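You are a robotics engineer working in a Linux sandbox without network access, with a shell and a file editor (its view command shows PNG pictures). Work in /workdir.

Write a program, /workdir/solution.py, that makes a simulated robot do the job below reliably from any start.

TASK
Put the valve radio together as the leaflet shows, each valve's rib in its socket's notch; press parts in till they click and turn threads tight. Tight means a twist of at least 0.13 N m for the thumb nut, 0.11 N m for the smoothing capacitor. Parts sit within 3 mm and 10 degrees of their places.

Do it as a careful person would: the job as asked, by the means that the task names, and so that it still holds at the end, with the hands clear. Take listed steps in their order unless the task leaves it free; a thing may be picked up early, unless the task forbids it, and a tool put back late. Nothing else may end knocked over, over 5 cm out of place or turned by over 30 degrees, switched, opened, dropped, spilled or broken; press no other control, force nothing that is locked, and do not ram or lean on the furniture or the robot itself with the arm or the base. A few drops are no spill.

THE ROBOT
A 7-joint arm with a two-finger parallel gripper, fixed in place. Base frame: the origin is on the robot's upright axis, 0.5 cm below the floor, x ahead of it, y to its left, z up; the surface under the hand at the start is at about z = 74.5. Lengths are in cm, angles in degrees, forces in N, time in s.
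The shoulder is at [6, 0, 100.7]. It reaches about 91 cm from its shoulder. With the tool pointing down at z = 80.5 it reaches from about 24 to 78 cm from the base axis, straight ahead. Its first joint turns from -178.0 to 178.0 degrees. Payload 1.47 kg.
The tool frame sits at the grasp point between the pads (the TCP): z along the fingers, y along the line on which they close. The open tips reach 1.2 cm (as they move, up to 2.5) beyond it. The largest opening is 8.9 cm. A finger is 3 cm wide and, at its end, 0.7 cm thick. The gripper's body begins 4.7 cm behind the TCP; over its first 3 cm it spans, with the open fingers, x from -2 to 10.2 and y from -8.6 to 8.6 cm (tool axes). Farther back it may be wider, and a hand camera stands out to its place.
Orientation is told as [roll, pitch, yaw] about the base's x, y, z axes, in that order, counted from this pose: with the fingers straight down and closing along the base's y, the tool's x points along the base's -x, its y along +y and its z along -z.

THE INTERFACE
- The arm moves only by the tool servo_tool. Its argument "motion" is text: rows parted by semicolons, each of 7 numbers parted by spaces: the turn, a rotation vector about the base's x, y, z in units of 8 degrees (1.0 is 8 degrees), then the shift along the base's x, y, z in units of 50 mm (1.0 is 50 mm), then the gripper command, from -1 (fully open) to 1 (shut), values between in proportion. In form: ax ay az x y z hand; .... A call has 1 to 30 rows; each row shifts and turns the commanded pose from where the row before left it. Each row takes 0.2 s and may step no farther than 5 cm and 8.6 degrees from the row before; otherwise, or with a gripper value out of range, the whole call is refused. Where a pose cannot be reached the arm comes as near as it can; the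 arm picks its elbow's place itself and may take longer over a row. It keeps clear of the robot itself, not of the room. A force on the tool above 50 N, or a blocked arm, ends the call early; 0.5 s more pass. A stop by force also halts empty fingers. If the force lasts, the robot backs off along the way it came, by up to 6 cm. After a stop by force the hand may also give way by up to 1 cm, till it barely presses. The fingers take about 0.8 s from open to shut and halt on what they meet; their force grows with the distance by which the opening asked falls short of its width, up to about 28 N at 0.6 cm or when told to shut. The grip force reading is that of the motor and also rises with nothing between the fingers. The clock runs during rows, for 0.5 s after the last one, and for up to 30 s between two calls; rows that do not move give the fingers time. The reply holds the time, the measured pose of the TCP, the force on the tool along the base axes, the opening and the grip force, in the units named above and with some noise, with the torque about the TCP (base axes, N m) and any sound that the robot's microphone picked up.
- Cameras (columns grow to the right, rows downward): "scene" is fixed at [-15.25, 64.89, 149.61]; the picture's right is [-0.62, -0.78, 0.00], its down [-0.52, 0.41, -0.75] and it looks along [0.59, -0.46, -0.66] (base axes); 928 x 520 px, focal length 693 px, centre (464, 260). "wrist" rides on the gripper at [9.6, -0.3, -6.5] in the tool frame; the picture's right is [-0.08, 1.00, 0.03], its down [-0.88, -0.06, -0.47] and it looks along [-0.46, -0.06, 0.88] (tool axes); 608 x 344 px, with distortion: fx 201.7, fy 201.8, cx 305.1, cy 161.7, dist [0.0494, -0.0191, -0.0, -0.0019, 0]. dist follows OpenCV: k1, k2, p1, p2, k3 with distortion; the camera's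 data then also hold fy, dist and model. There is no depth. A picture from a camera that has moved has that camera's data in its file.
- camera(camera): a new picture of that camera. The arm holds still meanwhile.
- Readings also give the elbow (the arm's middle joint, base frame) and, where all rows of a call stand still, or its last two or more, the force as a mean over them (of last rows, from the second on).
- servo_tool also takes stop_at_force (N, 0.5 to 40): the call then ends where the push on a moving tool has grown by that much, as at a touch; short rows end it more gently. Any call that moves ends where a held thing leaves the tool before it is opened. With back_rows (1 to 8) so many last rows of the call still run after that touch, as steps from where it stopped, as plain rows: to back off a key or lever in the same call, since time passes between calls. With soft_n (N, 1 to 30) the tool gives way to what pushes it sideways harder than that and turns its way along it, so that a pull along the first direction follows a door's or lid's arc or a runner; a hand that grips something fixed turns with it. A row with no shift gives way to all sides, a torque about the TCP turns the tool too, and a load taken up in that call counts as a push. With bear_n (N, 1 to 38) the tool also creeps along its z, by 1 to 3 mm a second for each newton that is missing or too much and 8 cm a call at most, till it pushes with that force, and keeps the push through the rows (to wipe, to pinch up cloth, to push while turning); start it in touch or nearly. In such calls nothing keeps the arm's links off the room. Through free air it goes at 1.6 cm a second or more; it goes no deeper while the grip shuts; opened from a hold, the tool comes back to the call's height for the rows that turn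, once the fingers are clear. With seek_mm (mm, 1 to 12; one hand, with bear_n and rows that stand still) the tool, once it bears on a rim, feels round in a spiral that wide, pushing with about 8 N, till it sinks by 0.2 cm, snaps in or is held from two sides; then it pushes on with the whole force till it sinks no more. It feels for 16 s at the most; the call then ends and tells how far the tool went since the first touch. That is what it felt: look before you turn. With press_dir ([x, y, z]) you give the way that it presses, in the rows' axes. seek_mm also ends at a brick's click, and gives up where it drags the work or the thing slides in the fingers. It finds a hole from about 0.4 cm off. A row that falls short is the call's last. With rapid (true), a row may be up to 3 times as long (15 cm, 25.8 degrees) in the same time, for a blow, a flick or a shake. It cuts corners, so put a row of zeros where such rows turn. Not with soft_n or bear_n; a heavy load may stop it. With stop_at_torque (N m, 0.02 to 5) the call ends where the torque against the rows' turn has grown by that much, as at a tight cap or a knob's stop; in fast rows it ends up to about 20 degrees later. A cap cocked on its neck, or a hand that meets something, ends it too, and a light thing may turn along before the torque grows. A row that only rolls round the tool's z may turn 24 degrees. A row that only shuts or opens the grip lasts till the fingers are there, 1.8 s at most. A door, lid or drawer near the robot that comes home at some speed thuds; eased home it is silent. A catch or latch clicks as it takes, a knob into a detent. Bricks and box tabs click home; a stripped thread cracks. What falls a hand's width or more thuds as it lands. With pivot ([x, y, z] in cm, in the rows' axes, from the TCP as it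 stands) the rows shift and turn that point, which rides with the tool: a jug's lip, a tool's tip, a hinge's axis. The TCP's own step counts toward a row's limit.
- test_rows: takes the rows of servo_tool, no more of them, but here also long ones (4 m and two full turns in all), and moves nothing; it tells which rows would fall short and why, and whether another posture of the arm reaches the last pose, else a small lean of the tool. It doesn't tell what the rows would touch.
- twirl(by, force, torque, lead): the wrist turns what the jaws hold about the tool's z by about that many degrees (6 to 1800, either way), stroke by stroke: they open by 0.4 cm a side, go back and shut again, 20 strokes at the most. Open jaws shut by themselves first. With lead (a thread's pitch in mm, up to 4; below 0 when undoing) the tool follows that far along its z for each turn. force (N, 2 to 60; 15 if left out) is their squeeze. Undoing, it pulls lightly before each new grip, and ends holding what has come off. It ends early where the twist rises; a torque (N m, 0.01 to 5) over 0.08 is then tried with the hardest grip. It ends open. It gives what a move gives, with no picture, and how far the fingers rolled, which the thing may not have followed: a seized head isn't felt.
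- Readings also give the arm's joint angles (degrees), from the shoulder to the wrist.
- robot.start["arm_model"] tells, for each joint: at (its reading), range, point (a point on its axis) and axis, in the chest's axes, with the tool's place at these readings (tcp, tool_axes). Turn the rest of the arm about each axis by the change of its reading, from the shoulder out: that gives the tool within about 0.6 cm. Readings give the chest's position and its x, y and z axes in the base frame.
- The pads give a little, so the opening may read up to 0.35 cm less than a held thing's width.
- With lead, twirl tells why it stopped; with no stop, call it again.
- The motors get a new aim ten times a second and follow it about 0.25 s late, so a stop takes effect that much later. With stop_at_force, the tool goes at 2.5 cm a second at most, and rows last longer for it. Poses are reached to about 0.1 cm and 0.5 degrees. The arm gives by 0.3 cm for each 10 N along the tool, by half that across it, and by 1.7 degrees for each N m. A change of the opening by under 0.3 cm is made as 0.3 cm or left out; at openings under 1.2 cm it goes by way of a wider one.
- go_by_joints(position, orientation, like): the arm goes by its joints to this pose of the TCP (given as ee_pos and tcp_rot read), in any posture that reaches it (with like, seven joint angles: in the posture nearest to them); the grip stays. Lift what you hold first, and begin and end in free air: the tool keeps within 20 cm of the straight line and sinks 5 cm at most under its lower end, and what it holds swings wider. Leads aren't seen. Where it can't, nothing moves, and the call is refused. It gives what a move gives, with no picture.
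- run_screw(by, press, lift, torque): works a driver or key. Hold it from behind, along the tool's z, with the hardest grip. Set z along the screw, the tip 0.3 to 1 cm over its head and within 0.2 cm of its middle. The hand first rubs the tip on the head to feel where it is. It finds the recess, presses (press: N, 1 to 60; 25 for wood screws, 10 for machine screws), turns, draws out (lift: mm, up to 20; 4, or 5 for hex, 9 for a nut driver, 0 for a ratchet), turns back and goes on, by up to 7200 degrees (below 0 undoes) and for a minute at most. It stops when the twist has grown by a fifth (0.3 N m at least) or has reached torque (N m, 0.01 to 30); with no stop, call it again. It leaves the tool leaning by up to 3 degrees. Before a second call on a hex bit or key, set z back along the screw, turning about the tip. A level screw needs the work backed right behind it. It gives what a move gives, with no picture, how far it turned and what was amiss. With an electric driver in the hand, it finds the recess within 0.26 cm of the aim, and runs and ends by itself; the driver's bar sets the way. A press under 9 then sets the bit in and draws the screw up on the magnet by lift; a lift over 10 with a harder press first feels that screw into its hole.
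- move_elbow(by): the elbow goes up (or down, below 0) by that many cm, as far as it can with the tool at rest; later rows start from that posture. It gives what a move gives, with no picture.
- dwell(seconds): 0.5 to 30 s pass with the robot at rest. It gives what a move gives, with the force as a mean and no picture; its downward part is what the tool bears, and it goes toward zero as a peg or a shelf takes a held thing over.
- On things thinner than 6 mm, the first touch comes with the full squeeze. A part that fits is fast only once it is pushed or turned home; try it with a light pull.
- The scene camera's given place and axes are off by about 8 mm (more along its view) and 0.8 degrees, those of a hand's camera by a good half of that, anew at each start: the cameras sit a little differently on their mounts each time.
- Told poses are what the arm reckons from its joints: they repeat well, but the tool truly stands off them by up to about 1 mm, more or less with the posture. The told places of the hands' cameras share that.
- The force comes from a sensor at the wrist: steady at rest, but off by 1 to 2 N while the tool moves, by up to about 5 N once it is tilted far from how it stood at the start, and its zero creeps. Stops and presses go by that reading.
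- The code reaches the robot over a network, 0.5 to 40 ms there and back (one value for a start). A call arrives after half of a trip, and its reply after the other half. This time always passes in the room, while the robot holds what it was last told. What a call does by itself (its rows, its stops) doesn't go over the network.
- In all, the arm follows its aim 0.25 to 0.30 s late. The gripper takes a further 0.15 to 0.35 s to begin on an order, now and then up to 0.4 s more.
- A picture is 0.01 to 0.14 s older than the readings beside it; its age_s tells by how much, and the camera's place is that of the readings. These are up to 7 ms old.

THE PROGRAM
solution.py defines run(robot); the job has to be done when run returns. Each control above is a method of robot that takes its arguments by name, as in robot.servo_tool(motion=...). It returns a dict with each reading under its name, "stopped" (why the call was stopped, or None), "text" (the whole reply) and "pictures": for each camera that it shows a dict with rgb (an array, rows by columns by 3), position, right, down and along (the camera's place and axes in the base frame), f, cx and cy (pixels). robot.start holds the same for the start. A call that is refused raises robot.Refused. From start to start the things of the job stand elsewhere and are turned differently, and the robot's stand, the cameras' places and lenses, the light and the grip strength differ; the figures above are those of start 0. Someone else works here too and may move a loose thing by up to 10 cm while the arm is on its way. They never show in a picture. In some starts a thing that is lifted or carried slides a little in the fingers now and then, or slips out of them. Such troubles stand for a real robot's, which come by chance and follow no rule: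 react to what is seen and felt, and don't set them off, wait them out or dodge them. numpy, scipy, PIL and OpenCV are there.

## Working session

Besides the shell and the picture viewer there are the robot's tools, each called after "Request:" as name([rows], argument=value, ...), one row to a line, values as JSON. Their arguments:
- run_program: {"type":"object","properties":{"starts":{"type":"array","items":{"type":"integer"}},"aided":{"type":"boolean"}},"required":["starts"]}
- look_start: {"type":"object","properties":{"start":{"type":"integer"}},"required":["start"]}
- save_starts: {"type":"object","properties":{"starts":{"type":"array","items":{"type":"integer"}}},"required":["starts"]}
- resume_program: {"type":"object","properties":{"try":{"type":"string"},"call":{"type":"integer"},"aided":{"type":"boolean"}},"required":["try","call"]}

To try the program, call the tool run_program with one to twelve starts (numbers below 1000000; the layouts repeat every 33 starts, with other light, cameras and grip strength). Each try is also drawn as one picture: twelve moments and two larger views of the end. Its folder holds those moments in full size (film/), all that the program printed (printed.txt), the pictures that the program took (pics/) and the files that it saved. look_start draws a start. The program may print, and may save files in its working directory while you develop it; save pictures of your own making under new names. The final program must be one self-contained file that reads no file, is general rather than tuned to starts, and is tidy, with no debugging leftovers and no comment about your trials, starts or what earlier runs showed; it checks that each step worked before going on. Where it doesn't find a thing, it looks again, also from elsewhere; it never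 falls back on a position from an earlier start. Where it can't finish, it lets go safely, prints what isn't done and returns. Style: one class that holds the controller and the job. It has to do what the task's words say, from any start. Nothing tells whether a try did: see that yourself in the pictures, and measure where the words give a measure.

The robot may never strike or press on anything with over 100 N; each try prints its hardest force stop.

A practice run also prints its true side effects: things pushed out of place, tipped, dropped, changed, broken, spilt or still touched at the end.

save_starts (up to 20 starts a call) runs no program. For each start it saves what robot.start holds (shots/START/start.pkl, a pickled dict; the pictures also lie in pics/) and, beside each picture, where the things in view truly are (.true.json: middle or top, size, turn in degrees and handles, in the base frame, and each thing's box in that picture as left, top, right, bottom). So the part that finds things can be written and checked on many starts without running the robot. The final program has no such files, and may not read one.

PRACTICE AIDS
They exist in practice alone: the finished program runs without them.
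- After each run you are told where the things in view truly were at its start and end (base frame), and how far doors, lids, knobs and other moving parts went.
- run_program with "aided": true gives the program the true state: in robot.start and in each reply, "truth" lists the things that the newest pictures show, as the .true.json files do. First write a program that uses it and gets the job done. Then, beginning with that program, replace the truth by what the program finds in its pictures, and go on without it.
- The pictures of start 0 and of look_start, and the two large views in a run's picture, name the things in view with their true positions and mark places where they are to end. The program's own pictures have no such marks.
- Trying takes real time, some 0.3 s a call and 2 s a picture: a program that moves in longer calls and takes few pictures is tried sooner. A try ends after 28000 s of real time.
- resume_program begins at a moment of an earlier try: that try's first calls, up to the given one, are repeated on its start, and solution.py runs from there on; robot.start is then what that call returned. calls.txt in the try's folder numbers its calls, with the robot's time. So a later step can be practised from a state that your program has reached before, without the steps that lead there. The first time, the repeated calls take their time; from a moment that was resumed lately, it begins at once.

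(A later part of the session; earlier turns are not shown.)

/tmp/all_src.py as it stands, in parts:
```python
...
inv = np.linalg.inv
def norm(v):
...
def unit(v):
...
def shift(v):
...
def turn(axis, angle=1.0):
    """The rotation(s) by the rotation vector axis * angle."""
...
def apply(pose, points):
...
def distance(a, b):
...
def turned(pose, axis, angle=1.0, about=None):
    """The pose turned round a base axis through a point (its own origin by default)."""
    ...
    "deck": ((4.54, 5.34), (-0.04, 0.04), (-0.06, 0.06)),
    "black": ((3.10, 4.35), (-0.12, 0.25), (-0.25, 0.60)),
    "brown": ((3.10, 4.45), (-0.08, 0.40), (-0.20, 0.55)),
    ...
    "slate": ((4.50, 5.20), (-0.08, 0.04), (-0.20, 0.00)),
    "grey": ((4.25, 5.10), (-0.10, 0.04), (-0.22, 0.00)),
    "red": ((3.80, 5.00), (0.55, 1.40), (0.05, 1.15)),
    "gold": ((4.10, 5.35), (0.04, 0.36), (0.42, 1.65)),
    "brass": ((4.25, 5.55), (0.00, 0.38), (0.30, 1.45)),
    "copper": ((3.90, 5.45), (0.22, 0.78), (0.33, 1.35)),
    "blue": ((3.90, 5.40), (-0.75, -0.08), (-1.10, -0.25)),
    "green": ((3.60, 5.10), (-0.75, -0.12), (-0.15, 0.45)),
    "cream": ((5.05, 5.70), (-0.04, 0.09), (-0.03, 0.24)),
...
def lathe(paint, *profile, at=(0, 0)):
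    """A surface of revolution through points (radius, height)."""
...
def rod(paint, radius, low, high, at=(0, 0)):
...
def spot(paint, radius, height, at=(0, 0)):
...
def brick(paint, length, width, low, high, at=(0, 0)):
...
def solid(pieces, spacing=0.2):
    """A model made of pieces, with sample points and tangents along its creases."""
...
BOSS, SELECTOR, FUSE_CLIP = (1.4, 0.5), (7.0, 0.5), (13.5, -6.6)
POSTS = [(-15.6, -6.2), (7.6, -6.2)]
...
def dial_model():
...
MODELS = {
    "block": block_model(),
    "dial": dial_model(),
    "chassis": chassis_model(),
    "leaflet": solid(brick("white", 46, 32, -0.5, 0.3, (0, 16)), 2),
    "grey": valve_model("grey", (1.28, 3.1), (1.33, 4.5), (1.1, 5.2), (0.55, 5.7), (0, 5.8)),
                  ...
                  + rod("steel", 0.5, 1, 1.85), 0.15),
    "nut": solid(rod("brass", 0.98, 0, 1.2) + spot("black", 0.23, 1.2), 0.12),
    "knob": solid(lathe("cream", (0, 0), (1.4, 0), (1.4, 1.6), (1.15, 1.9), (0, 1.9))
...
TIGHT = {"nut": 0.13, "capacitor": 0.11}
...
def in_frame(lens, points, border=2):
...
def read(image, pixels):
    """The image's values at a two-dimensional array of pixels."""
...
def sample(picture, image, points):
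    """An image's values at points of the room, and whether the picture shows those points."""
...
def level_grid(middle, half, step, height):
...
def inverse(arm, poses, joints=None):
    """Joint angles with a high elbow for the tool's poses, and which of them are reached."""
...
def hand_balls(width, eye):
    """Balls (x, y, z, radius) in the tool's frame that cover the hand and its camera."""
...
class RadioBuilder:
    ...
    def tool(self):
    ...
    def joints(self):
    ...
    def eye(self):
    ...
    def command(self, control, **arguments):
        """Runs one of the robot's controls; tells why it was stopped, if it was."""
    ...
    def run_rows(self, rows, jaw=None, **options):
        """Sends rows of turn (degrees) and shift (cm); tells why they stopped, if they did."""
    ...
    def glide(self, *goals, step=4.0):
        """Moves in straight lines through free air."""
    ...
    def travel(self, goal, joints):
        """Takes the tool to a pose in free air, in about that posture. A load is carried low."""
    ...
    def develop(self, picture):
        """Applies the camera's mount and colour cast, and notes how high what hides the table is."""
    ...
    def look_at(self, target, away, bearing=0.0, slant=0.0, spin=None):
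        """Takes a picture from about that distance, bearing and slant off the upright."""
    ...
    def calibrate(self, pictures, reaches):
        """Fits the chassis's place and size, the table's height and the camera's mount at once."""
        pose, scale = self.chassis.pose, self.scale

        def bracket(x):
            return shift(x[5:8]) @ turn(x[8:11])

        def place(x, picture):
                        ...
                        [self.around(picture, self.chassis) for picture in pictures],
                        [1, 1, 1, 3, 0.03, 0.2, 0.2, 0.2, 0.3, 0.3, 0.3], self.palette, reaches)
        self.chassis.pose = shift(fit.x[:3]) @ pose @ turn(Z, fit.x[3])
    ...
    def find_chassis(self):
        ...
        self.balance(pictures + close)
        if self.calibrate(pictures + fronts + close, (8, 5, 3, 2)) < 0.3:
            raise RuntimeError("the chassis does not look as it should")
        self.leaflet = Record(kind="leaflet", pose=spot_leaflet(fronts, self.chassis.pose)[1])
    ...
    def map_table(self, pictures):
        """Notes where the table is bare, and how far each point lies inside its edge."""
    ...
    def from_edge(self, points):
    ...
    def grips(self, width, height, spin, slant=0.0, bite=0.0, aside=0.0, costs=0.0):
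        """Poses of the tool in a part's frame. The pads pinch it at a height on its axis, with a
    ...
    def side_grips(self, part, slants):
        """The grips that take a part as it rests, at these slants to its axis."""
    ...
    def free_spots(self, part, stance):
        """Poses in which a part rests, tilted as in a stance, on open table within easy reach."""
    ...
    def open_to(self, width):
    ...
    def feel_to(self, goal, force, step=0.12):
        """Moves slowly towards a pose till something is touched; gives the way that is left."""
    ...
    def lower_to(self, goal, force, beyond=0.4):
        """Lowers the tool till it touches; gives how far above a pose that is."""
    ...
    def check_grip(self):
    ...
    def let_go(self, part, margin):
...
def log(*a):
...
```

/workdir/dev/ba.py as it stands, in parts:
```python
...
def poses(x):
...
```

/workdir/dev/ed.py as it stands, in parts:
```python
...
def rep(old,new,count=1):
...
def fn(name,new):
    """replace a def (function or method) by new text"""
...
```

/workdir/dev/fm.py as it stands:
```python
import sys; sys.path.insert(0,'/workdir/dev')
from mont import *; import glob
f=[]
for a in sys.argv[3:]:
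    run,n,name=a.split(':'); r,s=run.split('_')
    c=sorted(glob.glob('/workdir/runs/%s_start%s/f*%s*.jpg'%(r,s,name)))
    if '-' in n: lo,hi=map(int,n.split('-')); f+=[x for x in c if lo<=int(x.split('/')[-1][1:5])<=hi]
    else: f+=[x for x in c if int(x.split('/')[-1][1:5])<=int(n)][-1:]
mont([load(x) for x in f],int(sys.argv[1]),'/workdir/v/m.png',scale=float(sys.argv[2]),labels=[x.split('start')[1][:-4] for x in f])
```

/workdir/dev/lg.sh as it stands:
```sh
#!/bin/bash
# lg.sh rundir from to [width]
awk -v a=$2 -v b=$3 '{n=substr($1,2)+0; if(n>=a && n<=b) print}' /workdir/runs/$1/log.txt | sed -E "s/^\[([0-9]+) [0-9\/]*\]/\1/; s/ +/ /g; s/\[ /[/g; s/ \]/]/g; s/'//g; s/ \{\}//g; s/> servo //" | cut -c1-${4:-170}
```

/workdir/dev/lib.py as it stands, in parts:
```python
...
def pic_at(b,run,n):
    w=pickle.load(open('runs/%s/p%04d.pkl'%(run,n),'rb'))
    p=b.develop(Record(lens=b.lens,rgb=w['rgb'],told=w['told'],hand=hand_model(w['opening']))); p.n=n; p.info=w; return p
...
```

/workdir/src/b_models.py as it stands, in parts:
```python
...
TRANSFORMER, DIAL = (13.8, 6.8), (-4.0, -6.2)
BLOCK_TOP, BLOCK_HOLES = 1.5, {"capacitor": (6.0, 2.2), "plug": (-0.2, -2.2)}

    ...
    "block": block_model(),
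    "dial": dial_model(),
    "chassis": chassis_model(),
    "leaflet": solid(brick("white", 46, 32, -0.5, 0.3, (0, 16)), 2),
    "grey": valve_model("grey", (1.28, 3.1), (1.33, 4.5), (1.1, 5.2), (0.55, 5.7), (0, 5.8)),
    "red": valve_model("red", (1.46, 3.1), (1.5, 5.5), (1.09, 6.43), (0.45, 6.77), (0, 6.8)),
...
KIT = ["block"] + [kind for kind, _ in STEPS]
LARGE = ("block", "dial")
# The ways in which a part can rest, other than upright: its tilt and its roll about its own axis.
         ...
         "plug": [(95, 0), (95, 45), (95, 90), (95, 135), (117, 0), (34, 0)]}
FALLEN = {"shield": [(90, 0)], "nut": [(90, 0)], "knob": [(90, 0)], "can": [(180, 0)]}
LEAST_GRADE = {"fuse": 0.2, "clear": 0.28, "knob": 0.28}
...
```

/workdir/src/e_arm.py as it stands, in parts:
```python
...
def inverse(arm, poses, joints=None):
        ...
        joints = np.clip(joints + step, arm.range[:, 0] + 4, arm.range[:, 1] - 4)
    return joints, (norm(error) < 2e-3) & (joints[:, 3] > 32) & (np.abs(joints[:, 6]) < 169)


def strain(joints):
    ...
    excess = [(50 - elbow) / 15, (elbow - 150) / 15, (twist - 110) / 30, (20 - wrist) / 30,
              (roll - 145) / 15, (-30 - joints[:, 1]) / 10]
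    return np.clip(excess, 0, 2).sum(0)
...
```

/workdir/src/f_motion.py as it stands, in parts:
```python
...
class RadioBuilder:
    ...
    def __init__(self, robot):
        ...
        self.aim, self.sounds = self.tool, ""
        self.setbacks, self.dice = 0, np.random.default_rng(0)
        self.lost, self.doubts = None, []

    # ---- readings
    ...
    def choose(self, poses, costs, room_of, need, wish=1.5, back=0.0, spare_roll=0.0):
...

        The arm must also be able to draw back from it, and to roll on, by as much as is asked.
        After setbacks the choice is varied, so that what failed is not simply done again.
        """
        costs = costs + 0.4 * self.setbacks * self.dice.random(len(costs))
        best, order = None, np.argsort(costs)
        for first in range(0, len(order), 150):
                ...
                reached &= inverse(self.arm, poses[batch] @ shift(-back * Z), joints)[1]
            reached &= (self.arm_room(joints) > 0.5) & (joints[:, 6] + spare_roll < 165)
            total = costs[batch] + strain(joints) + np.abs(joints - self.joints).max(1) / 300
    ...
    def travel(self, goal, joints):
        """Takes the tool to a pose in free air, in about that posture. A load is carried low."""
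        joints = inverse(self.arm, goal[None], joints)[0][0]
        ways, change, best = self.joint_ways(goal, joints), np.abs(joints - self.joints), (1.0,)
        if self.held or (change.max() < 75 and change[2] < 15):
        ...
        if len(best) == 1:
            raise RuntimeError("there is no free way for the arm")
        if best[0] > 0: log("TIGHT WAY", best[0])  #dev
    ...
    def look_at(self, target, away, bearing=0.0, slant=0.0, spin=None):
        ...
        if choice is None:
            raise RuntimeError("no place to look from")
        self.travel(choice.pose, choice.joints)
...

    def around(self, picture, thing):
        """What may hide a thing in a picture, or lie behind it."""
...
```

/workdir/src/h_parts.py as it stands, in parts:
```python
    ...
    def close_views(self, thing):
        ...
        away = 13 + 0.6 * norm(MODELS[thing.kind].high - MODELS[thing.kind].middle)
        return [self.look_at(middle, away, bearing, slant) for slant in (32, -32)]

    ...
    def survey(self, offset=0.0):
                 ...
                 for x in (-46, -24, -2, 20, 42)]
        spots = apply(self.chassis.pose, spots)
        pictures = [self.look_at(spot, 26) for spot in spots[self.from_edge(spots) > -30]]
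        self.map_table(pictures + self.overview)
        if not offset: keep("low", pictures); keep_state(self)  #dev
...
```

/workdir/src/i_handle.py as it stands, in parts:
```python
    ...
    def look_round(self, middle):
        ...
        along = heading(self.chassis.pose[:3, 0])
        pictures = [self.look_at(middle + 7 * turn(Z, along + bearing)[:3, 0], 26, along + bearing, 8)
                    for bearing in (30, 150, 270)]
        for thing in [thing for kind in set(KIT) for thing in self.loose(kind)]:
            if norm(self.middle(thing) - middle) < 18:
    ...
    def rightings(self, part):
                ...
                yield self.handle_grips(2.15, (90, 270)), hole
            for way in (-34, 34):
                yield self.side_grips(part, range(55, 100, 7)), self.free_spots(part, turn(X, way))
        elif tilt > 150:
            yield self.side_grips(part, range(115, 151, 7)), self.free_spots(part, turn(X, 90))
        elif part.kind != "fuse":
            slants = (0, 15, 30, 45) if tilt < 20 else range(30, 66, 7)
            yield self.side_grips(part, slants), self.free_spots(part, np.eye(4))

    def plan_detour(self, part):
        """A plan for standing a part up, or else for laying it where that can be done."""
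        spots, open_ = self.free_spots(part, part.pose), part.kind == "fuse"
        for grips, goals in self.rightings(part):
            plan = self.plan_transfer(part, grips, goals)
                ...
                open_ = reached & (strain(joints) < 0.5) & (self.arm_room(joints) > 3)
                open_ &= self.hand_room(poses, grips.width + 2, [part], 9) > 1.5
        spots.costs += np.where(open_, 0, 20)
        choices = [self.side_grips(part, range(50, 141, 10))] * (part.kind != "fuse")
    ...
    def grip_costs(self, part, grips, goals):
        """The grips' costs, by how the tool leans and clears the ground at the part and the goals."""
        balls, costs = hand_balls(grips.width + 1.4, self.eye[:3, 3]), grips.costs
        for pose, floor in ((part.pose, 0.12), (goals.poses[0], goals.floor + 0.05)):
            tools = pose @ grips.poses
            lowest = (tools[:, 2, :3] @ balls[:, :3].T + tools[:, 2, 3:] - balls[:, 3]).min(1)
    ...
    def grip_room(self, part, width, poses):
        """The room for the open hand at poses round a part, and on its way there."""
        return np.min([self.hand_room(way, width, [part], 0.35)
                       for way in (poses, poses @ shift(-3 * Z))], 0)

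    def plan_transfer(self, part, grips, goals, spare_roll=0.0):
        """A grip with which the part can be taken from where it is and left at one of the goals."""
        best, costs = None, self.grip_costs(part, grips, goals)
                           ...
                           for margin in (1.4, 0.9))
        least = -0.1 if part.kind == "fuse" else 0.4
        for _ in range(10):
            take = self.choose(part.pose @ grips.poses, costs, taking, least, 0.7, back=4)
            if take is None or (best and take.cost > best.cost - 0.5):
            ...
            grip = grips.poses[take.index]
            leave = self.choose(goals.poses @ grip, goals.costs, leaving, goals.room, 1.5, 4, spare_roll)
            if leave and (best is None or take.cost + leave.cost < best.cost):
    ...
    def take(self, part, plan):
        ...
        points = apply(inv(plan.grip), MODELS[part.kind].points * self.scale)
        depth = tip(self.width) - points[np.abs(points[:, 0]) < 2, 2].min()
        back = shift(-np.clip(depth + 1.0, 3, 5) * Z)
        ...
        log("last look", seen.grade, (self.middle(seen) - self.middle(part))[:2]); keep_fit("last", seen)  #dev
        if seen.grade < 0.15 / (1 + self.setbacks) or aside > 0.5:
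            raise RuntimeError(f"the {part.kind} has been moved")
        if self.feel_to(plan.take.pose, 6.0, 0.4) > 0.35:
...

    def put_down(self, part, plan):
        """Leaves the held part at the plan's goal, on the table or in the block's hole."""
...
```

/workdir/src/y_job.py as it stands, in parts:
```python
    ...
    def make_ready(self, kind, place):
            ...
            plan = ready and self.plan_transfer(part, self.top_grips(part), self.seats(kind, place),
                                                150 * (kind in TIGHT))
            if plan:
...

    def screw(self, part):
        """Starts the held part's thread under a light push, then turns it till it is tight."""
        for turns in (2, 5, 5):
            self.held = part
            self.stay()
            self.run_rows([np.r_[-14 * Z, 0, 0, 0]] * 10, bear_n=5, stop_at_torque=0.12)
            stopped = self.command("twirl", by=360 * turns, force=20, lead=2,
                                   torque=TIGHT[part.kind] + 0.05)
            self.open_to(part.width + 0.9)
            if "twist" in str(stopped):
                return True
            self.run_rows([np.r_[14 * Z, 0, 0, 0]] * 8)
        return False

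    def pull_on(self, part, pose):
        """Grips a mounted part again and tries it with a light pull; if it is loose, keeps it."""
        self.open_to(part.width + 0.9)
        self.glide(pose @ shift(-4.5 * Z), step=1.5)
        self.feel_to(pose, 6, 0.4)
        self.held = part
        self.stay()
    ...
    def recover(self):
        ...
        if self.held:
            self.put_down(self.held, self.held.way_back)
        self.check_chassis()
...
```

```bash
cd /workdir && cat dev/det.py; python3 - <<'E'
exec(open('/workdir/dev/lib.py').read()); exec(open('/workdir/dev/replies.py').read())
np.set_printoptions(precision=0)
Q=np.array([r.q for run in runs('012','013','014','015','016') for r in parse(run) if 'robot\'s body' not in r.text])
for lo in range(-90,90,10):
    m=(Q[:,2]>=lo)&(Q[:,2]<lo+10)
    if m.any(): print(lo,Q[m][Q[m][:,3].argmax()][1:6],end='; ')
print()
out=[]
for s in range(33):
    c=[t for t in truth_of(s) if t['kind']=='chassis'][0]; P=shift(c['centre'])@turn(Z,c['yaw'])
    out.append([norm(apply(P,[*p,0])[:2]-(6,0)) for p in POSTS+[BOSS,FUSE_CLIP]])
print(np.sort(np.array(out),0)[:6].T, np.max(out,0))
E
```

```text
import os; os.environ['OMP_NUM_THREADS']=os.environ['OPENBLAS_NUM_THREADS']='1'
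exec(open('/workdir/dev/lib.py').read()); cv2.setNumThreads(1)
D=survey_dirs(); log=lambda *a:None
def one(s):
    b,P=load_run(D[s]); T=truth_of(s); t0=time.time(); b.unknown_height=0; b.things=b.things[:2]
    b.balance(P['high']+P['close']); [b.develop(p) for p in P['low']]; b.map_table(P['low']+P['high']); looks=[]
    err=lambda c:min([norm(b.middle(c)-t['centre']) for t in T if t['kind']==c.kind] or [-1])
    def cl(g):
        ok=err(g)<2.5 and (g.kind!='fuse' or g.pose[2,3]>b.table+1.5); looks.append((g.kind,round(g.grade,2),'' if ok else 'FALSE')); return g if ok else None
    b.close_look=cl
    b.take_stock(P['low'],b.chassis.pose[:3,3],64)
    print(s,'missing',b.missing(),'bad',[(c.kind,round(err(c),1),round(c.grade,2)) for c in b.things[2:] if err(c)>0.3],'looks',' '.join('%s%s%s'%l for l in looks),'%.0f'%(time.time()-t0),flush=True)
np.set_printoptions(legacy='1.25')
from multiprocessing import Pool
with Pool(2) as p: R=p.map(one,list(map(int,sys.argv[1:])) or list(D),1)
-90 [-45. -86. 178. -60.  15.]; -80 [-66. -73. 179. -53.  38.]; -70 [-17. -68. 146. -24.  43.]; -60 [-38. -52. 155. -66.  63.]; -50 [-41. -47. 160. 114. -30.]; -40 [-30. -36. 172. 117. -20.]; -30 [-40. -22. 172. -20.  47.]; -20 [-23. -14. 176.   2.  28.]; -10 [-35.  -3. 178. -59.  31.]; 0 [-35.   0. 178. -51.  39.]; 10 [-19.  14. 177.  12.  22.]; 20 [-38.  26. 168.  22.  49.]; 30 [-28.  34. 166.  23.  40.]; 40 [-27.  41. 160.  27.  43.]; 50 [-30.  51. 160.  34.  46.]; 60 [-50.  61. 160.  50.  61.]; 70 [-71.  72. 152.  66.  82.]; 80 [-27.  81. 143.  37.  48.]; 
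[[25. 30. 30. 34. 34. 36.]
 [24. 27. 28. 28. 28. 29.]
 [31. 32. 36. 36. 37. 37.]
 [26. 26. 27. 27. 28. 28.]] [50. 46. 53. 46.]
```

```bash
cd /workdir && python3 - <<'E'
exec(open('/workdir/dev/lib.py').read()); exec(open('/workdir/dev/replies.py').read())
for run in runs('016_start3[3-9]'):
    R=parse(run); line=''; z0=None
    for i,r in enumerate(R):
        if r.name=='twirl' or 'stop_at_torque' in r.args:
            if z0 is None or r.n>last+8:
                z0=R[i-1].pos[2]; line+='\n%s %d:'%(run[9:],r.n)
            last=r.n; f=eval(re.search(r'\n ?force: (\[.*?\])',r.text).group(1))
            a=re.findall(r'rolled: ([\d.]+)',r.text)
            t=float(re.search(r't: ([\d.]+)',r.text).group(1))-float(re.search(r't: ([\d.]+)',R[i-1].text).group(1))
            line+=' %s z%.2f F%.0f %.0fs|'%('T'+a[0][:-2] if a else 'p%.0f'%((R[i-1].rot[2]-r.rot[2])%360),r.pos[2]-z0,f[2],t)
    print(line,end='')
E
echo; grep -A22 "^920 twirl" runs/016_start38/replies.txt | tail -9 | cut -c1-300 | grep -v truth
```

```text
33 743: p140 z-0.28 F4 3s| T720 z-0.55 F-0 50s| p104 z-0.56 F-0 2s| T1 z-0.52 F0 20s|
33 1010: p140 z-0.04 F7 3s| T720 z-0.22 F0 48s| p140 z-0.26 F4 3s| T880 z-0.44 F0 60s| p139 z-0.47 F6 2s| T611 z-0.65 F0 56s|
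34 877: p140 z-0.07 F3 2s| T720 z-0.36 F-0 50s| p11 z-0.35 F-0 1s| T2 z-0.35 F-0 12s|
34 1070: p140 z-0.03 F4 2s| T720 z-0.29 F-0 49s| p139 z-0.33 F4 2s| T880 z-0.45 F-0 59s| p131 z-0.47 F4 2s| T100 z-0.54 F-0 24s|
34 1114: p140 z-0.03 F5 3s| T720 z-0.16 F-0 49s| p140 z-0.22 F5 2s| T880 z-0.36 F-0 60s| p139 z-0.45 F5 3s| T62 z-0.47 F-0 22s|
35 696: p140 z-0.04 F5 3s| T720 z-0.29 F0 51s| p133 z-0.34 F5 3s| T20 z-0.38 F0 22s|
35 926: p140 z-0.02 F6 3s| T720 z-0.13 F1 51s| p140 z-0.23 F5 2s| T890 z-0.49 F1 60s| p49 z-0.49 F1 2s| T10 z-0.46 F1 12s|
36 700: p141 z-0.05 F4 2s| T720 z-0.31 F0 50s| p140 z-0.35 F4 2s| T21 z-0.31 F1 20s|
36 928: p140 z-0.04 F5 2s| T720 z-0.17 F-0 48s| p140 z-0.24 F6 2s| T900 z-0.50 F-0 59s| p137 z-0.52 F3 2s| T0 z-0.57 F-0 26s|
36 1015: p140 z-0.01 F4 2s| T720 z-0.20 F-0 48s| p140 z-0.25 F5 3s| T930 z-0.51 F-0 60s| p140 z-0.60 F5 3s| T523 z-0.70 F0 53s|
37 653: p140 z-0.10 F2 3s| T720 z-0.45 F0 50s| p44 z-0.49 F0 1s| T1 z-0.49 F0 12s|
37 884: p140 z0.00 F5 3s| T720 z-0.14 F-0 48s| p136 z-0.17 F4 3s| T843 z-0.37 F-0 68s|
37 922: p140 z-0.03 F3 2s| T720 z-0.28 F-0 49s| p140 z-0.33 F5 3s| T868 z-0.53 F-1 67s|
38 739: p140 z-0.05 F4 2s| T720 z-0.34 F-1 50s| p15 z-0.34 F-0 1s| T1 z-0.34 F-1 12s|
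38 914: p140 z-0.03 F4 3s| T720 z-0.15 F-1 49s| p140 z-0.17 F3 2s| T1060 z-0.39 F-0 69s| p140 z-0.43 F8 3s| T55 z-0.45 F-1 23s|
38 958: p140 z-0.04 F5 3s| T720 z-0.17 F-1 48s| p140 z-0.18 F7 3s| T880 z-0.45 F-1 59s| p140 z-0.55 F10 2s| T193 z-0.63 F-1 32s|
39 734: p140 z-0.05 F3 2s| T720 z-0.24 F0 50s| p140 z-0.26 F6 3s| T275 z-0.31 F0 35s|
39 898: p140 z-0.03 F4 2s| T720 z-0.29 F0 48s| p136 z-0.29 F4 2s| T880 z-0.57 F0 59s| p133 z-0.59 F5 2s| T228 z-0.64 F0 34s|
39 941: p140 z-0.03 F2 3s| T720 z-0.21 F-0 48s| p140 z-0.15 F6 3s| T1090 z-0.40 F-0 69s| p129 z-0.47 F-0 3s| T11 z-0.47 F0 22s|
strokes: 7
921 servo_tool {'motion': '0.00000 0.00000 0.00000 0.00000 0.00000 0.00000 0.38685'} 
 t: 1617.6
ee_pos: [39.5, 13.52, 83.97]
tcp_rot: [0.5, 1.3, 42.5]
force: [-0.1, 0.0, -0.4]
mean force: [-0.15, 0.19, -0.33]
torque: [0.02, -0.02, -0.02]
opening: 2.84
```

```bash
cd /workdir && cat dev/exp.py | head -30; dev/lg.sh 016_start44 962 977 120; rm -f v/m.png; python3 dev/fm.py 4 1 016_43:509:last 016_43:524:last 016_43:539:last 016_38:392:last 016_38:460:hand 016_39:307:hand 016_41:219:hand 016_43:862:hand
```

```text
def run(robot):
    _LOG[0] = open("log.txt", "w"); _TXT[:] = open("replies.txt", "w"), open("truth.txt", "w"); _B[0] = b = RadioBuilder(_Spy(robot))
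    cam = np.array(robot.start["pictures"]["scene"]["position"]); out = []
    b.open_to(4.0); at = np.array([16, 42, 104.]); b.unknown_height = 15
    for spin in (90, 0, -90):
        pose = shift(at) @ turn(Z, heading(cam - at)) @ turn(Y, -25) @ turn(Z, spin) @ DOWN
        j, ok = inverse(b.arm, pose[None]); log(j, ok)
        try: b.travel(pose, j[0])
        except RuntimeError as e: log(e); continue
        b.stay(); out.append((b.tool, b.eye, b.joints, b.arm, robot.camera(camera="scene")["pictures"]["scene"]))
    _pk.dump(out, open("hand.pkl", "wb"))
964 last look 0.54 [-0.01 -0.04]
971 in hand nut 0.51 0.61 [0.12 0. -0.27] [0. -6.45 -0.]
971 chassis 0.23 0.6 [-0.01 -0.04] 0.07
973 LEFT nut 0.47 of 0.9
976 {bear_n: 5, stop_at_torque: 0.12} z 85.58 F [-4.3 -3.5 6.2] T [-0.05 -0.03 0.03] open 1.91
977 > twirl {by: 720, force: 20, lead: 2, torque: 0.18} z 85.25 F [-0.6 -0.1 0.2] T [0.02 -0.07 0.01] open 2.92 {fingers
```

View /workdir/v/m.png

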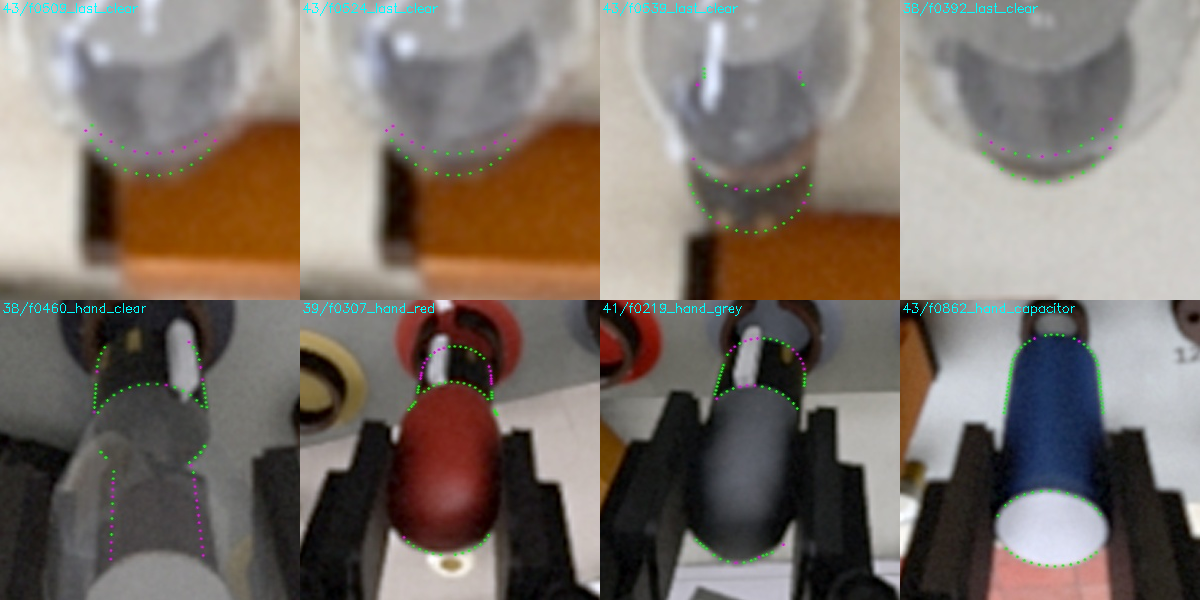

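```bash
cd /workdir && cat > dev/slid.py <<'E'
exec(open('/workdir/dev/lib.py').read())
import re
for r in runs(*sys.argv[1:]):
    S=[n for n,_ in events(r,'SLID')]; b=None
    for n,t in events(r,'in hand'):
        b=b or state_at(r,n); w=pickle.load(open('runs/%s/p%04d.pkl'%(r,n),'rb')); kind,grip=w['held']; b.state=reply(r,n-1)
        mid=apply(b.tool@grip,MODELS[kind].middle*b.scale); T=[x for x in truth_at(r,n) if x['kind']==kind and norm(x['centre']-mid)<3]
        if not T:
            if n in S: print(r[9:],n,t,'no truth')
            continue
        e=b.tool[:3,:3].T@(T[0]['centre']-mid)
        if n in S or norm(e)>0.33: print(r[9:],n,'SLID'*(n in S),re.sub(' +',' ',t[8:]),'true',e,T[0]['tilt'])
E
python3 dev/slid.py 016; cat > dev/cal.py <<'E'
import os; os.environ['OMP_NUM_THREADS']=os.environ['OPENBLAS_NUM_THREADS']='1'
exec(open('/workdir/dev/lib.py').read()); cv2.setNumThreads(1)
b,P=load_run('runs/016_start42'); b.things=b.things[:1]; print(truth_at('016_start42',20)[0]['foot_top_z'],b.table,b.scale)
for reaches in ((16,12,8,5,3,2),):
    b.calibrate(P['high']+P['fronts']+P['close'],reaches); print(b.table,b.scale)
E
python3 dev/cal.py
```

```text
38 460 SLID clear 0.41 0.61 [ 0.31 0. -0.06] [-0. 1.34 0. ] true [ 0.12 -0.04 -0.13] 0
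39 307 SLID red 0.25 0.7 [-0.05 -0. 0.71] [ 0. -2.7 0. ] true [-0.07  0.01  0.89] 0
41 219 SLID grey 0.49 0.73 [ 0.13 -0. -0.34] [ 0.01 -1.57 0. ] true [ 0.15  0.05 -0.06] 0
42 1084 SLID nut 0.08 0.51 [-0.33 0. 0.96] [-0. 9.52 0. ] true [-0.11 -0.02 -0.28] 0
43 862 SLID capacitor 0.45 0.93 [-0.11 0. 0.34] [-0. -0.16 -0. ] true [-0.01  0.03  0.19] 0
[74.0, 83.6] 72.23110131903405 1.012804873984639
calibrate 0.82 [ 0.02 -0.02  1.75  0.11  0.   -0.11 -0.46 -1.6   0.32  0.3   0.06] [0.03 0.03 0.15 0.24 0.   0.08 0.12 0.16 0.16 0.18 0.18]
73.9850053084631 1.0130814877645802
```

```bash
cd /workdir && python3 - <<'E'
exec(open('dev/ed.py').read())
rep('''"red": ((3.80, 5.00), (0.55, 1.40), (0.05, 1.15)),''','''"red": ((3.65, 5.05), (0.50, 1.80), (0.05, 1.50)),''')
rep('''"gold": ((4.10, 5.35), (0.04, 0.36), (0.42, 1.65)),''','''"gold": ((4.00, 5.35), (0.03, 0.40), (0.42, 2.10)),''')
rep('''"brass": ((4.25, 5.55), (0.00, 0.38), (0.30, 1.45)),''','''"brass": ((4.00, 5.60), (-0.02, 0.38), (0.30, 1.90)),
    "bore": ((3.00, 4.60), (-0.10, 0.60), (-0.10, 1.40)),''')
rep('''"copper": ((3.90, 5.45), (0.22, 0.78), (0.33, 1.35)),''','''"copper": ((3.85, 5.45), (0.22, 0.85), (0.33, 2.10)),''')
rep('''"blue": ((3.90, 5.40), (-0.75, -0.08), (-1.10, -0.25)),''','''"blue": ((3.75, 5.40), (-1.00, -0.06), (-1.50, -0.22)),''')
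rep('''"green": ((3.60, 5.10), (-0.75, -0.12), (-0.15, 0.45)),''','''"green": ((3.50, 5.10), (-1.00, -0.10), (-0.15, 0.55)),''')
rep('''"grey": ((4.25, 5.10), (-0.10, 0.04), (-0.22, 0.00)),''','''"grey": ((4.10, 5.10), (-0.10, 0.06), (-0.22, 0.03)),''')
rep('''"black": ((3.10, 4.35), (-0.12, 0.25), (-0.25, 0.60)),''','''"black": ((3.00, 4.35), (-0.12, 0.30), (-0.25, 0.60)),''')
rep('''spot("black", 0.23, 1.2)''','''spot("bore", 0.23, 1.2)''')
rep('''        pose, scale = self.chassis.pose, self.scale

        def bracket(x):
            return shift(x[5:8]) @ turn(x[8:11])
''','''        pose, scale, mount = self.chassis.pose, self.scale, self.eye_fix

        def bracket(x):
            return mount @ shift(x[5:8]) @ turn(x[8:11])
''')
rep('''[1, 1, 1, 3, 0.03, 0.2, 0.2, 0.2, 0.3, 0.3, 0.3]''','''[1, 1, 1, 3, 0.03, 0.3, 0.3, 0.7, 0.3, 0.3, 0.3]''')
rep('''        if self.calibrate(pictures + fronts + close, (8, 5, 3, 2)) < 0.3:
            raise''','''        if not any(self.calibrate(pictures + fronts + close, (reach, 10, 6, 3, 2)) > 0.6
                   for reach in (14, 20, 28)):
            raise''')
E
cat > dev/cal.py <<'E'
import os; os.environ['OMP_NUM_THREADS']=os.environ['OPENBLAS_NUM_THREADS']='1'
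exec(open('/workdir/dev/lib.py').read()); cv2.setNumThreads(1); log=lambda *a:None
def one(r):
    out=[]
    for dz in (0,-1.5,1.5):
        b,P=load_run('runs/'+r); b.things=b.things[:1]; z=truth_at(r,20)[0]['foot_top_z'][0]; e0=b.eye_fix[2,3]
        for p in sum(P.values(),[]): p.told=p.told@shift((dz+e0*(dz!=0))*Z+dz*0.3*Y)
        b.eye_fix=np.eye(4); b.table=74.5; b.scale=0.975; [b.develop(p) for p in sum(P.values(),[])]
        b.chassis.pose=turned(shift((0.4,-0.4,74.5-b.chassis.pose[2,3]))@b.chassis.pose,Z,1.5)
        b.calibrate(P['high'],(5,3,2)); z1=b.table
        for k,reach in enumerate((14,20,28)):
            s=b.calibrate(P['high']+P['fronts']+P['close'],(reach,10,6,3,2))
            if s>0.6: break
        out.append('%.1f>%.2f s%.2f k%d'%(z1-z,b.table-z,s,k))
    print(r[9:],' | '.join(out),flush=True)
from multiprocessing import Pool
with Pool(2) as p: p.map(one,runs(*sys.argv[1:]),1)
E
python3 dev/cal.py 016; python3 dev/det.py 35 36 40 43 34
```

```text
34 0.8>-0.06 s0.85 k0 | 1.2>-0.06 s0.85 k0 | -0.7>-0.06 s0.85 k0
33 -0.2>-0.06 s0.84 k0 | 0.9>-0.06 s0.84 k0 | -0.8>-0.06 s0.84 k0
35 0.5>-0.03 s0.82 k0 | 1.2>-0.03 s0.82 k0 | -0.6>-0.03 s0.82 k0
36 0.1>0.08 s0.83 k0 | 1.1>0.08 s0.83 k0 | -0.5>0.08 s0.83 k0
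37 -0.0>0.06 s0.86 k0 | 0.7>0.06 s0.86 k0 | -1.1>0.06 s0.86 k0
38 0.4>-0.01 s0.81 k0 | 1.3>-0.01 s0.81 k0 | -0.6>-0.01 s0.81 k0
39 0.3>0.03 s0.80 k0 | 1.4>0.03 s0.80 k0 | -0.4>0.03 s0.80 k0
40 -0.8>-0.11 s0.81 k0 | 0.8>-0.11 s0.81 k0 | -0.9>-0.12 s0.82 k0
41 -0.2>0.11 s0.81 k0 | -0.4>0.11 s0.81 k0 | -0.8>0.11 s0.81 k0
42 -0.5>-0.01 s0.79 k0 | 0.0>-0.01 s0.79 k0 | 0.2>-0.01 s0.79 k0
43 0.1>-0.02 s0.80 k0 | 0.5>-0.02 s0.80 k0 | -1.1>-0.02 s0.80 k0
44 -1.0>0.01 s0.81 k0 | -0.4>0.01 s0.80 k0 | -1.3>0.01 s0.81 k0
35 missing ['nut'] bad [] looks shield0.61 grey0.75 grey0.69 clear0.69 fuse0.3 nut0.25FALSE nut0.2FALSE nut0.19FALSE nut0.25FALSE 34
36 missing [] bad [] looks clear0.65 knob0.44 fuse0.31 nut0.44 34
43 missing [] bad [] looks dial0.48 clear0.54 shield0.49 shield0.31 fuse0.32 32
40 missing [] bad [('dial', 1.0, 0.22), ('gold', 0.3, 0.81), ('nut', 0.4, 0.73), ('can', 0.3, 0.81), ('grey', 0.4, 0.78), ('clear', 0.3, 0.74), ('knob', 0.3, 0.71)] looks dial0.22 clear0.74 plug0.47 fuse0.39FALSE fuse0.38FALSE fuse0.33 38
34 missing [] bad [] looks clear0.59 fuse0.3 30
```

```bash
cd /workdir && cat dev/mont.py | head -12; rm -f v/m.png; python3 - <<'E'
exec(open('/workdir/dev/lib.py').read())
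ims=[]
for s,pt,half in ((35,(30.2,-1.0,74.1),4),(36,(28.3,2.0,74.4),4),(40,(62.8,2.8,75.7),15)):
    b,P=load_run('runs/016_start%d'%s); b.map_table(P['low']+P['high']); pt=np.array(pt); print(s,b.from_edge(pt[None]))
    Q=sorted([p for p in P['low'] if in_frame(p.lens,apply(inv(p.pose),pt))],key=lambda p:norm(p.pose[:3,3]-pt))[:5]
    print([(np.round(p.pose[:3,3]-pt).tolist(),bool(sample(p,p.cover,pt[None,None])[1].all())) for p in Q])
    ims.append(np.hstack([crop(p,pt,half,200) for p in Q]+[np.zeros((200,200,3),np.uint8)]*(5-len(Q))))
cv2.imwrite('v/m.png',np.vstack(ims)[...,::-1])
E
```

```text
import sys, pickle, numpy as np, cv2
def load(f):
    if f.endswith('.pkl'):
        r = pickle.load(open(f,'rb')); return list(r['pictures'].values())[-1]['rgb']
    return cv2.imread(f)[..., ::-1]
def mont(ims, cols, out='v/m.png', scale=1, flip=False, gain=1.0, labels=None):
    o=[]
    for i,im in enumerate(ims):
        if im.ndim==2: im=np.repeat(im[...,None],3,2)
        if flip: im=im[::-1,::-1]
        im=np.clip(im.astype(np.float32)*gain,0,255).astype(np.uint8)
        if scale!=1: im=cv2.resize(im,None,fx=scale,fy=scale,interpolation=cv2.INTER_CUBIC if scale>1 else cv2.INTER_AREA)
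35 [5.6]
[([0.0, -10.0, 25.0], True), ([8.0, 10.0, 25.0], True), ([22.0, 1.0, 25.0], True), ([15.0, -20.0, 25.0], False), ([-7.0, -31.0, 25.0], False)]
36 [4.72]
[([5.0, -8.0, 25.0], True), ([0.0, 14.0, 25.0], True), ([18.0, 13.0, 25.0], True), ([22.0, -8.0, 26.0], False), ([9.0, -29.0, 25.0], False)]
40 [21.03]
[([-18.0, 12.0, 24.0], True), ([-5.0, 24.0, 25.0], True), ([2.0, 40.0, 24.0], True), ([-22.0, 37.0, 24.0], True)]
```

View /workdir/v/m.png

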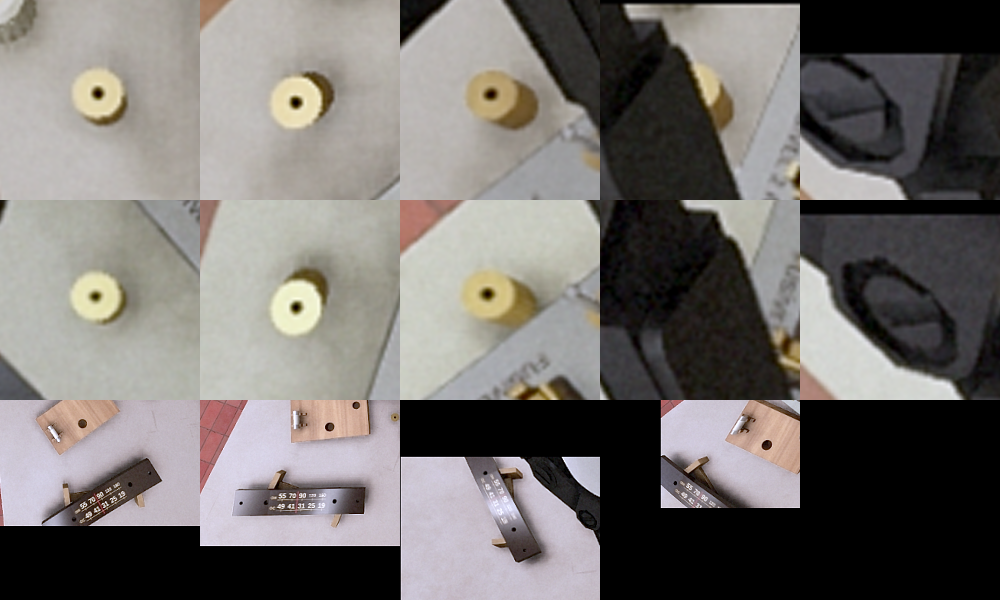

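```bash
cd /workdir && rm -f v/m.png; grep -l "dial rest" shots/*/pics/*.true.json | head -3; python3 - <<'E'
exec(open('/workdir/dev/lib.py').read())
import collections
C=collections.defaultdict(collections.Counter)
for f in glob.glob('shots/*/pics/*scene*.true.json'):
    for t in json.load(open(f))['things']:
        C[NAMES.get(t['name'],t['name'])][int(round(t['tilt']/10)*10)]+=1
        if 'rest' in t['name']: print(t)
for r in runs('012','015','016'):
    for t in truth_at(r,60): C[t['kind']][int(round(t['tilt']/10)*10)]+=1
print({k:dict(v) for k,v in C.items()})
r='016_start35'; b=state_at(r,953); P=pics_in(b,r,946,957); print([p.n for p in P],b.scale)
ims=[]
for p in P:
    g=level_grid((41,-33),11,0.05,b.table+1.27*b.scale); ims.append(gam(sample(p,p.image,g)[0])[::-1].copy())
cv2.imwrite('v/m.png',np.hstack(ims)[...,::-1])
E
```

```text
{'chassis': {0: 65}, 'shield': {0: 130}, 'dial': {0: 65}, 'grey': {90: 128, 0: 2}, 'red': {90: 65}, 'gold': {90: 65}, 'clear': {80: 65}, 'can': {90: 128, 0: 2}, 'knob': {0: 130}, 'nut': {0: 130}, 'capacitor': {90: 59, 0: 2, 100: 4}}
[950, 953, 957] 0.9254900937784343
```

View /workdir/v/m.png

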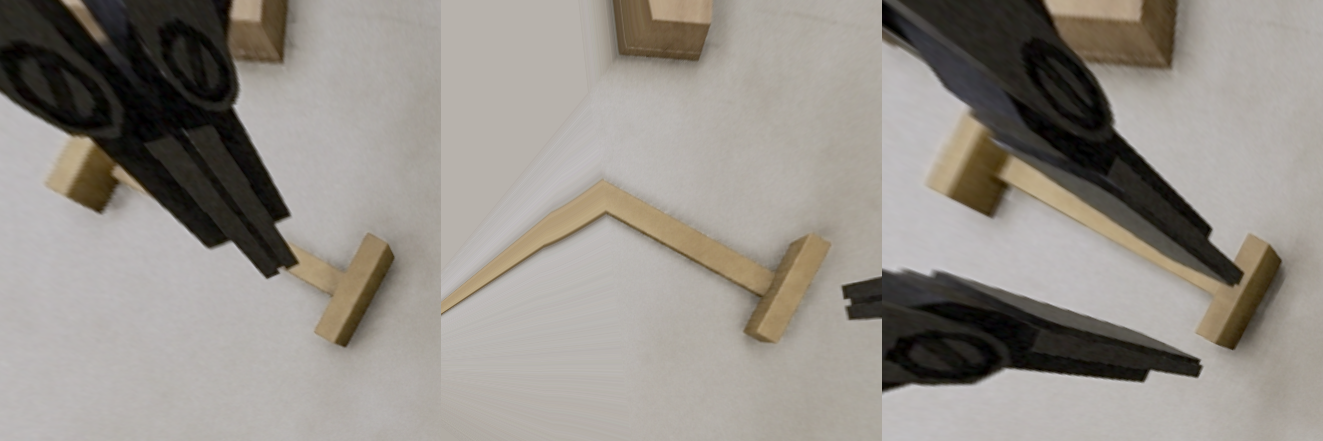

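```bash
cd /workdir && rm -rf src_old2 && cp -r src src_old2 && python3 - <<'E'
exec(open('dev/ed.py').read())
# --- models
rep('''    "bore": ((''','''    "gilt": ((4.30, 5.90), (-0.06, 0.38), (0.14, 1.70)),
    "bore": ((''')
rep('''    "nut": solid(rod("brass", 0.98, 0, 1.2) + spot("bore", 0.23, 1.2), 0.12),
    "knob": solid(lathe("cream", (0, 0), (1.4, 0), (1.4, 1.6), (1.15, 1.9), (0, 1.9))
                  + spot("brass", 0.7, 1.9), 0.15),''','''    "nut": solid(rod("gilt", 0.98, 0, 1.2) + spot("bore", 0.23, 1.2) + spot("bore", 0.23, -0.04),
                 0.12),
    "knob": solid(lathe("cream", (0, 0), (1.4, 0), (1.4, 1.6), (1.15, 1.9), (0, 1.9))
                  + spot("gilt", 0.7, 1.9) + spot("bore", 0.33, -0.04), 0.15),''')
rep('''"gilt": ((4.30, 5.90), (-0.06, 0.38), (0.14, 1.70)),''','''"gilt": ((4.00, 5.90), (-0.06, 0.38), (0.16, 1.70)),''')
rep('''    "dial": dial_model(),
''','''    "dial": dial_model(),
    "rest": solid(brick("wood", 15.8, 1.2, 0, 0.3) + brick("wood", 1.2, 6, 0, REST_TOP, (-8.5, 0))
                  + brick("wood", 1.2, 6, 0, REST_TOP, (8.5, 0)), 0.4),
''')
rep('''BLOCK_TOP, BLOCK_HOLES = 1.5, {''','''BLOCK_TOP, REST_TOP = 1.5, 1.27
BLOCK_HOLES = {''')
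rep('''LARGE = ("block", "dial")''','''LARGE = ("block", "dial", "rest")''')
rep('''"knob": [(90, 0)], "can"''','''"knob": [(90, 0), (180, 0)], "can"''')
# --- postures
rep('''    return joints, (norm(error) < 2e-3) & (joints[:, 3] > 32) & (np.abs(joints[:, 6]) < 169)
''','''    free = (joints[:, 3] > 32) & (fold(joints) < 177) & (np.abs(joints[:, 6]) < 169)
    return joints, free & (norm(error) < 2e-3)


def fold(joints):
    """How far the forearm is folded towards the shoulder, which it meets at about 180."""
    return joints[:, 3] + np.maximum(joints[:, [2, 4]], 0) @ (0.45, 0.08)
''')
rep('''(roll - 145) / 15, (-30 - joints[:, 1]) / 10]''','''(roll - 145) / 15, (-30 - joints[:, 1]) / 10, (fold(joints) - 169) / 4]''')
rep('''spare_roll=0.0):
        """The cheapest''','''most_roll=180.0):
        """The cheapest''')
rep('''        The arm must also be able to draw back from it, and to roll on, by as much as is asked.
        After setbacks the choice is varied, so that what failed is not simply done again.
        """
        costs = costs + 0.4 * self.setbacks * self.dice.random(len(costs))
''','''        The arm must also be able to draw back from it by as much as is asked. After setbacks
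        the choice is varied, so that what failed is not simply done again.
        """
        costs = costs + 0.3 * self.setbacks * self.dice.random(len(costs))
        for failed in self.failures:
            alike = np.abs(np.sum(poses[:, :3, 1:3] * failed[:3, 1:3], 1)).min(1) > 0.95
            costs = costs + 2.0 * (alike & (distance(poses, failed) < 6))
''')
rep('''(joints[:, 6] + spare_roll < 165)''','''(np.abs(joints[:, 6]) < most_roll)''')
rep('''goals, spare_roll=0.0):''','''goals, most_roll=180.0):''')
rep('''1.5, 4, spare_roll)''','''1.5, 4, most_roll)''')
rep('''150 * (kind in TIGHT))''','''40 if kind in TIGHT else 180)''')
rep('''        self.setbacks, self.dice = 0, np.random.default_rng(0)
''','''        self.setbacks, self.dice = 0, np.random.default_rng(0)
        self.bound_for, self.failures = self.tool, []
''')
rep('''        joints = inverse(self.arm, goal[None], joints)[0][0]
        ways,''','''        self.bound_for, joints = goal, inverse(self.arm, goal[None], joints)[0][0]
        ways,''')
# --- grips
rep('''        balls, costs = hand_balls(grips.width + 1.4, self.eye[:3, 3]), grips.costs
''','''        balls, costs = hand_balls(grips.width + 1.4, self.eye[:3, 3]), grips.costs
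        balls[balls[:, 3] > 1.2, 3] += 0.3
''')
rep('''[part], 0.35)
                       for way''','''[part], 9)
                       for way''')
rep('''        least = -0.1 if part.kind == "fuse" else 0.4
''','''        least = -0.1 if part.kind == "fuse" else 0.05 if self.setbacks else 0.4
''')
rep('''costs, taking, least, 0.7, back=4)''','''costs, taking, least, least + 1, 4)''')
rep('''points[np.abs(points[:, 0]) < 2, 2].min()''','''points[np.abs(points[:, 0]) < 2, 2].min(initial=0.4)''')
rep('''        if seen.grade < 0.15 / (1 + self.setbacks) or aside > 0.5:
''','''        end_on = part.kind == "clear" and abs(sight @ part.pose[:3, 2]) > 0.9
        if not end_on and (seen.grade < 0.15 / (1 + self.setbacks) or aside > 0.5):
''')
rep('''            for way in (-34, 34):
                yield self.side_grips(part, range(55, 100, 7)), self.free_spots(part, turn(X, way))
        elif tilt > 150:
            yield self.side_grips(part, range(115, 151, 7)), self.free_spots(part, turn(X, 90))
        elif part.kind != "fuse":
            slants = (0, 15, 30, 45) if tilt < 20 else range(30, 66, 7)
            yield self.side_grips(part, slants), self.free_spots(part, np.eye(4))
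''','''            for way in (-34, 34):
                yield self.side_grips(part, range(55, 100, 7)), self.free_spots(part, turn(X, way))
        elif tilt > 150:
            yield self.side_grips(part, range(115, 151, 7)), self.free_spots(part, turn(X, 90))
            yield self.side_grips(part, range(135, 171, 7)), self.free_spots(part, turn(X, 110))
        elif part.kind not in ("fuse", "dial"):
            slants = (0, 15, 30, 45) if tilt < 20 else range(30, 66, 7)
            yield self.side_grips(part, slants), self.free_spots(part, np.eye(4))
            if part.kind in ("nut", "knob"):
                tipped = turned(part.pose, unit(np.cross(part.pose[:3, 2], Z)), tilt - 34)
                yield self.side_grips(part, range(50, 86, 7)), self.free_spots(part, tipped)
''')
fn('put_down','''
    def put_down(self, part, plan, height=7.0):
        """Leaves the held part at the plan's goal, on the table or in the block's hole."""
        goal = plan.goal @ inv(part.grip)
        self.travel(shift(height * Z) @ goal, plan.leave.joints)
        self.check_grip()
        if self.feel_to(shift(1.4 * Z) @ goal, 5, 0.45) > 1.2:
            self.lost = plan.goal[:3, 3]
            raise RuntimeError(f"something is in the way of the {part.kind}")
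        left = self.lower_to(goal, 2.5, 0.7)
        for offset in (0.12, -0.12, 0.24, -0.24, 0.36, -0.36) * bool(plan.goals.floor):
            log("hole", left)  #dev
            if left < 0.45:
                break
            aim = shift(offset * plan.goal[:3, 0]) @ goal
            self.glide(shift(0.4 * Z) @ self.aim, shift((left + 0.4) * Z) @ aim, step=0.3)
            left = self.lower_to(aim, 2.5)
        log("put down", left)  #dev
        self.let_go(part, 1.4)
''')
rep('''self.put_down(self.held, self.held.way_back)''','''self.put_down(self.held, self.held.way_back, 2.5)''')
fn('screw','''
    def screw(self, part):
        """Starts the held part's thread under a light push, then turns it till it is tight.

        The strokes keep the camera away from the shoulder, and the elbow from sinking.
        """
        self.run_rows([np.r_[15 * Z, 0, 0, 0]] * 6, bear_n=3)
        self.run_rows([np.r_[-15 * Z, 0, 0, 0]] * 11, bear_n=5, stop_at_torque=0.12)
        self.open_to(part.width + 0.9)
        for _ in range(22):
            if abs(self.joints[2] + 8) > 16:
                self.command("move_elbow", by=10)
            back = np.clip(self.joints[6] + 100, 100, 180)
            self.run_rows([np.r_[back / 9 * Z, 0, 0, 0]] * 9)
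            stopped = self.command("twirl", by=165, force=20, lead=1.2,
                                   torque=TIGHT[part.kind] + 0.05)
            if "twist" in str(stopped):
                return True
        return False
''')
# --- looking
rep('''        pictures = [self.look_at(spot, 26) for spot in spots[self.from_edge(spots) > -30]]
''','''        pictures = self.looks((spot, 26) for spot in apply(self.chassis.pose, spots))
''')
rep('''        spots = apply(self.chassis.pose, spots)
''','')
rep('''        return [self.look_at(middle, away, bearing, slant) for slant in (32, -32)]''','''        return self.looks((middle, away, bearing, slant) for slant in (32, -32))''')
rep('''        pictures = [self.look_at(middle + 7 * turn(Z, along + bearing)[:3, 0], 26, along + bearing, 8)
                    for bearing in (30, 150, 270)]
''','''        pictures = self.looks((middle + 7 * turn(Z, bearing)[:3, 0], 26, bearing, 8)
                              for bearing in along + np.array([30, 150, 270]))
''')
rep('''    def around(self, picture, thing):''','''    def looks(self, views):
        """The pictures from those of the views that the arm can get to."""
        pictures = []
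        for view in views:
            with contextlib.suppress(OutOfReach):
                pictures.append(self.look_at(*view))
        return pictures

    def around(self, picture, thing):''')
rep('''raise RuntimeError("no place to look from")''','''raise OutOfReach("there is no place to look from")''')
rep('''raise RuntimeError("there is no free way for the arm")''','''raise OutOfReach("there is no free way for the arm")''')
rep('''import collections
''','''import collections
import contextlib
''')
E
grep -n "OutOfReach" src/*.py | wc -l
```

```text
3
```

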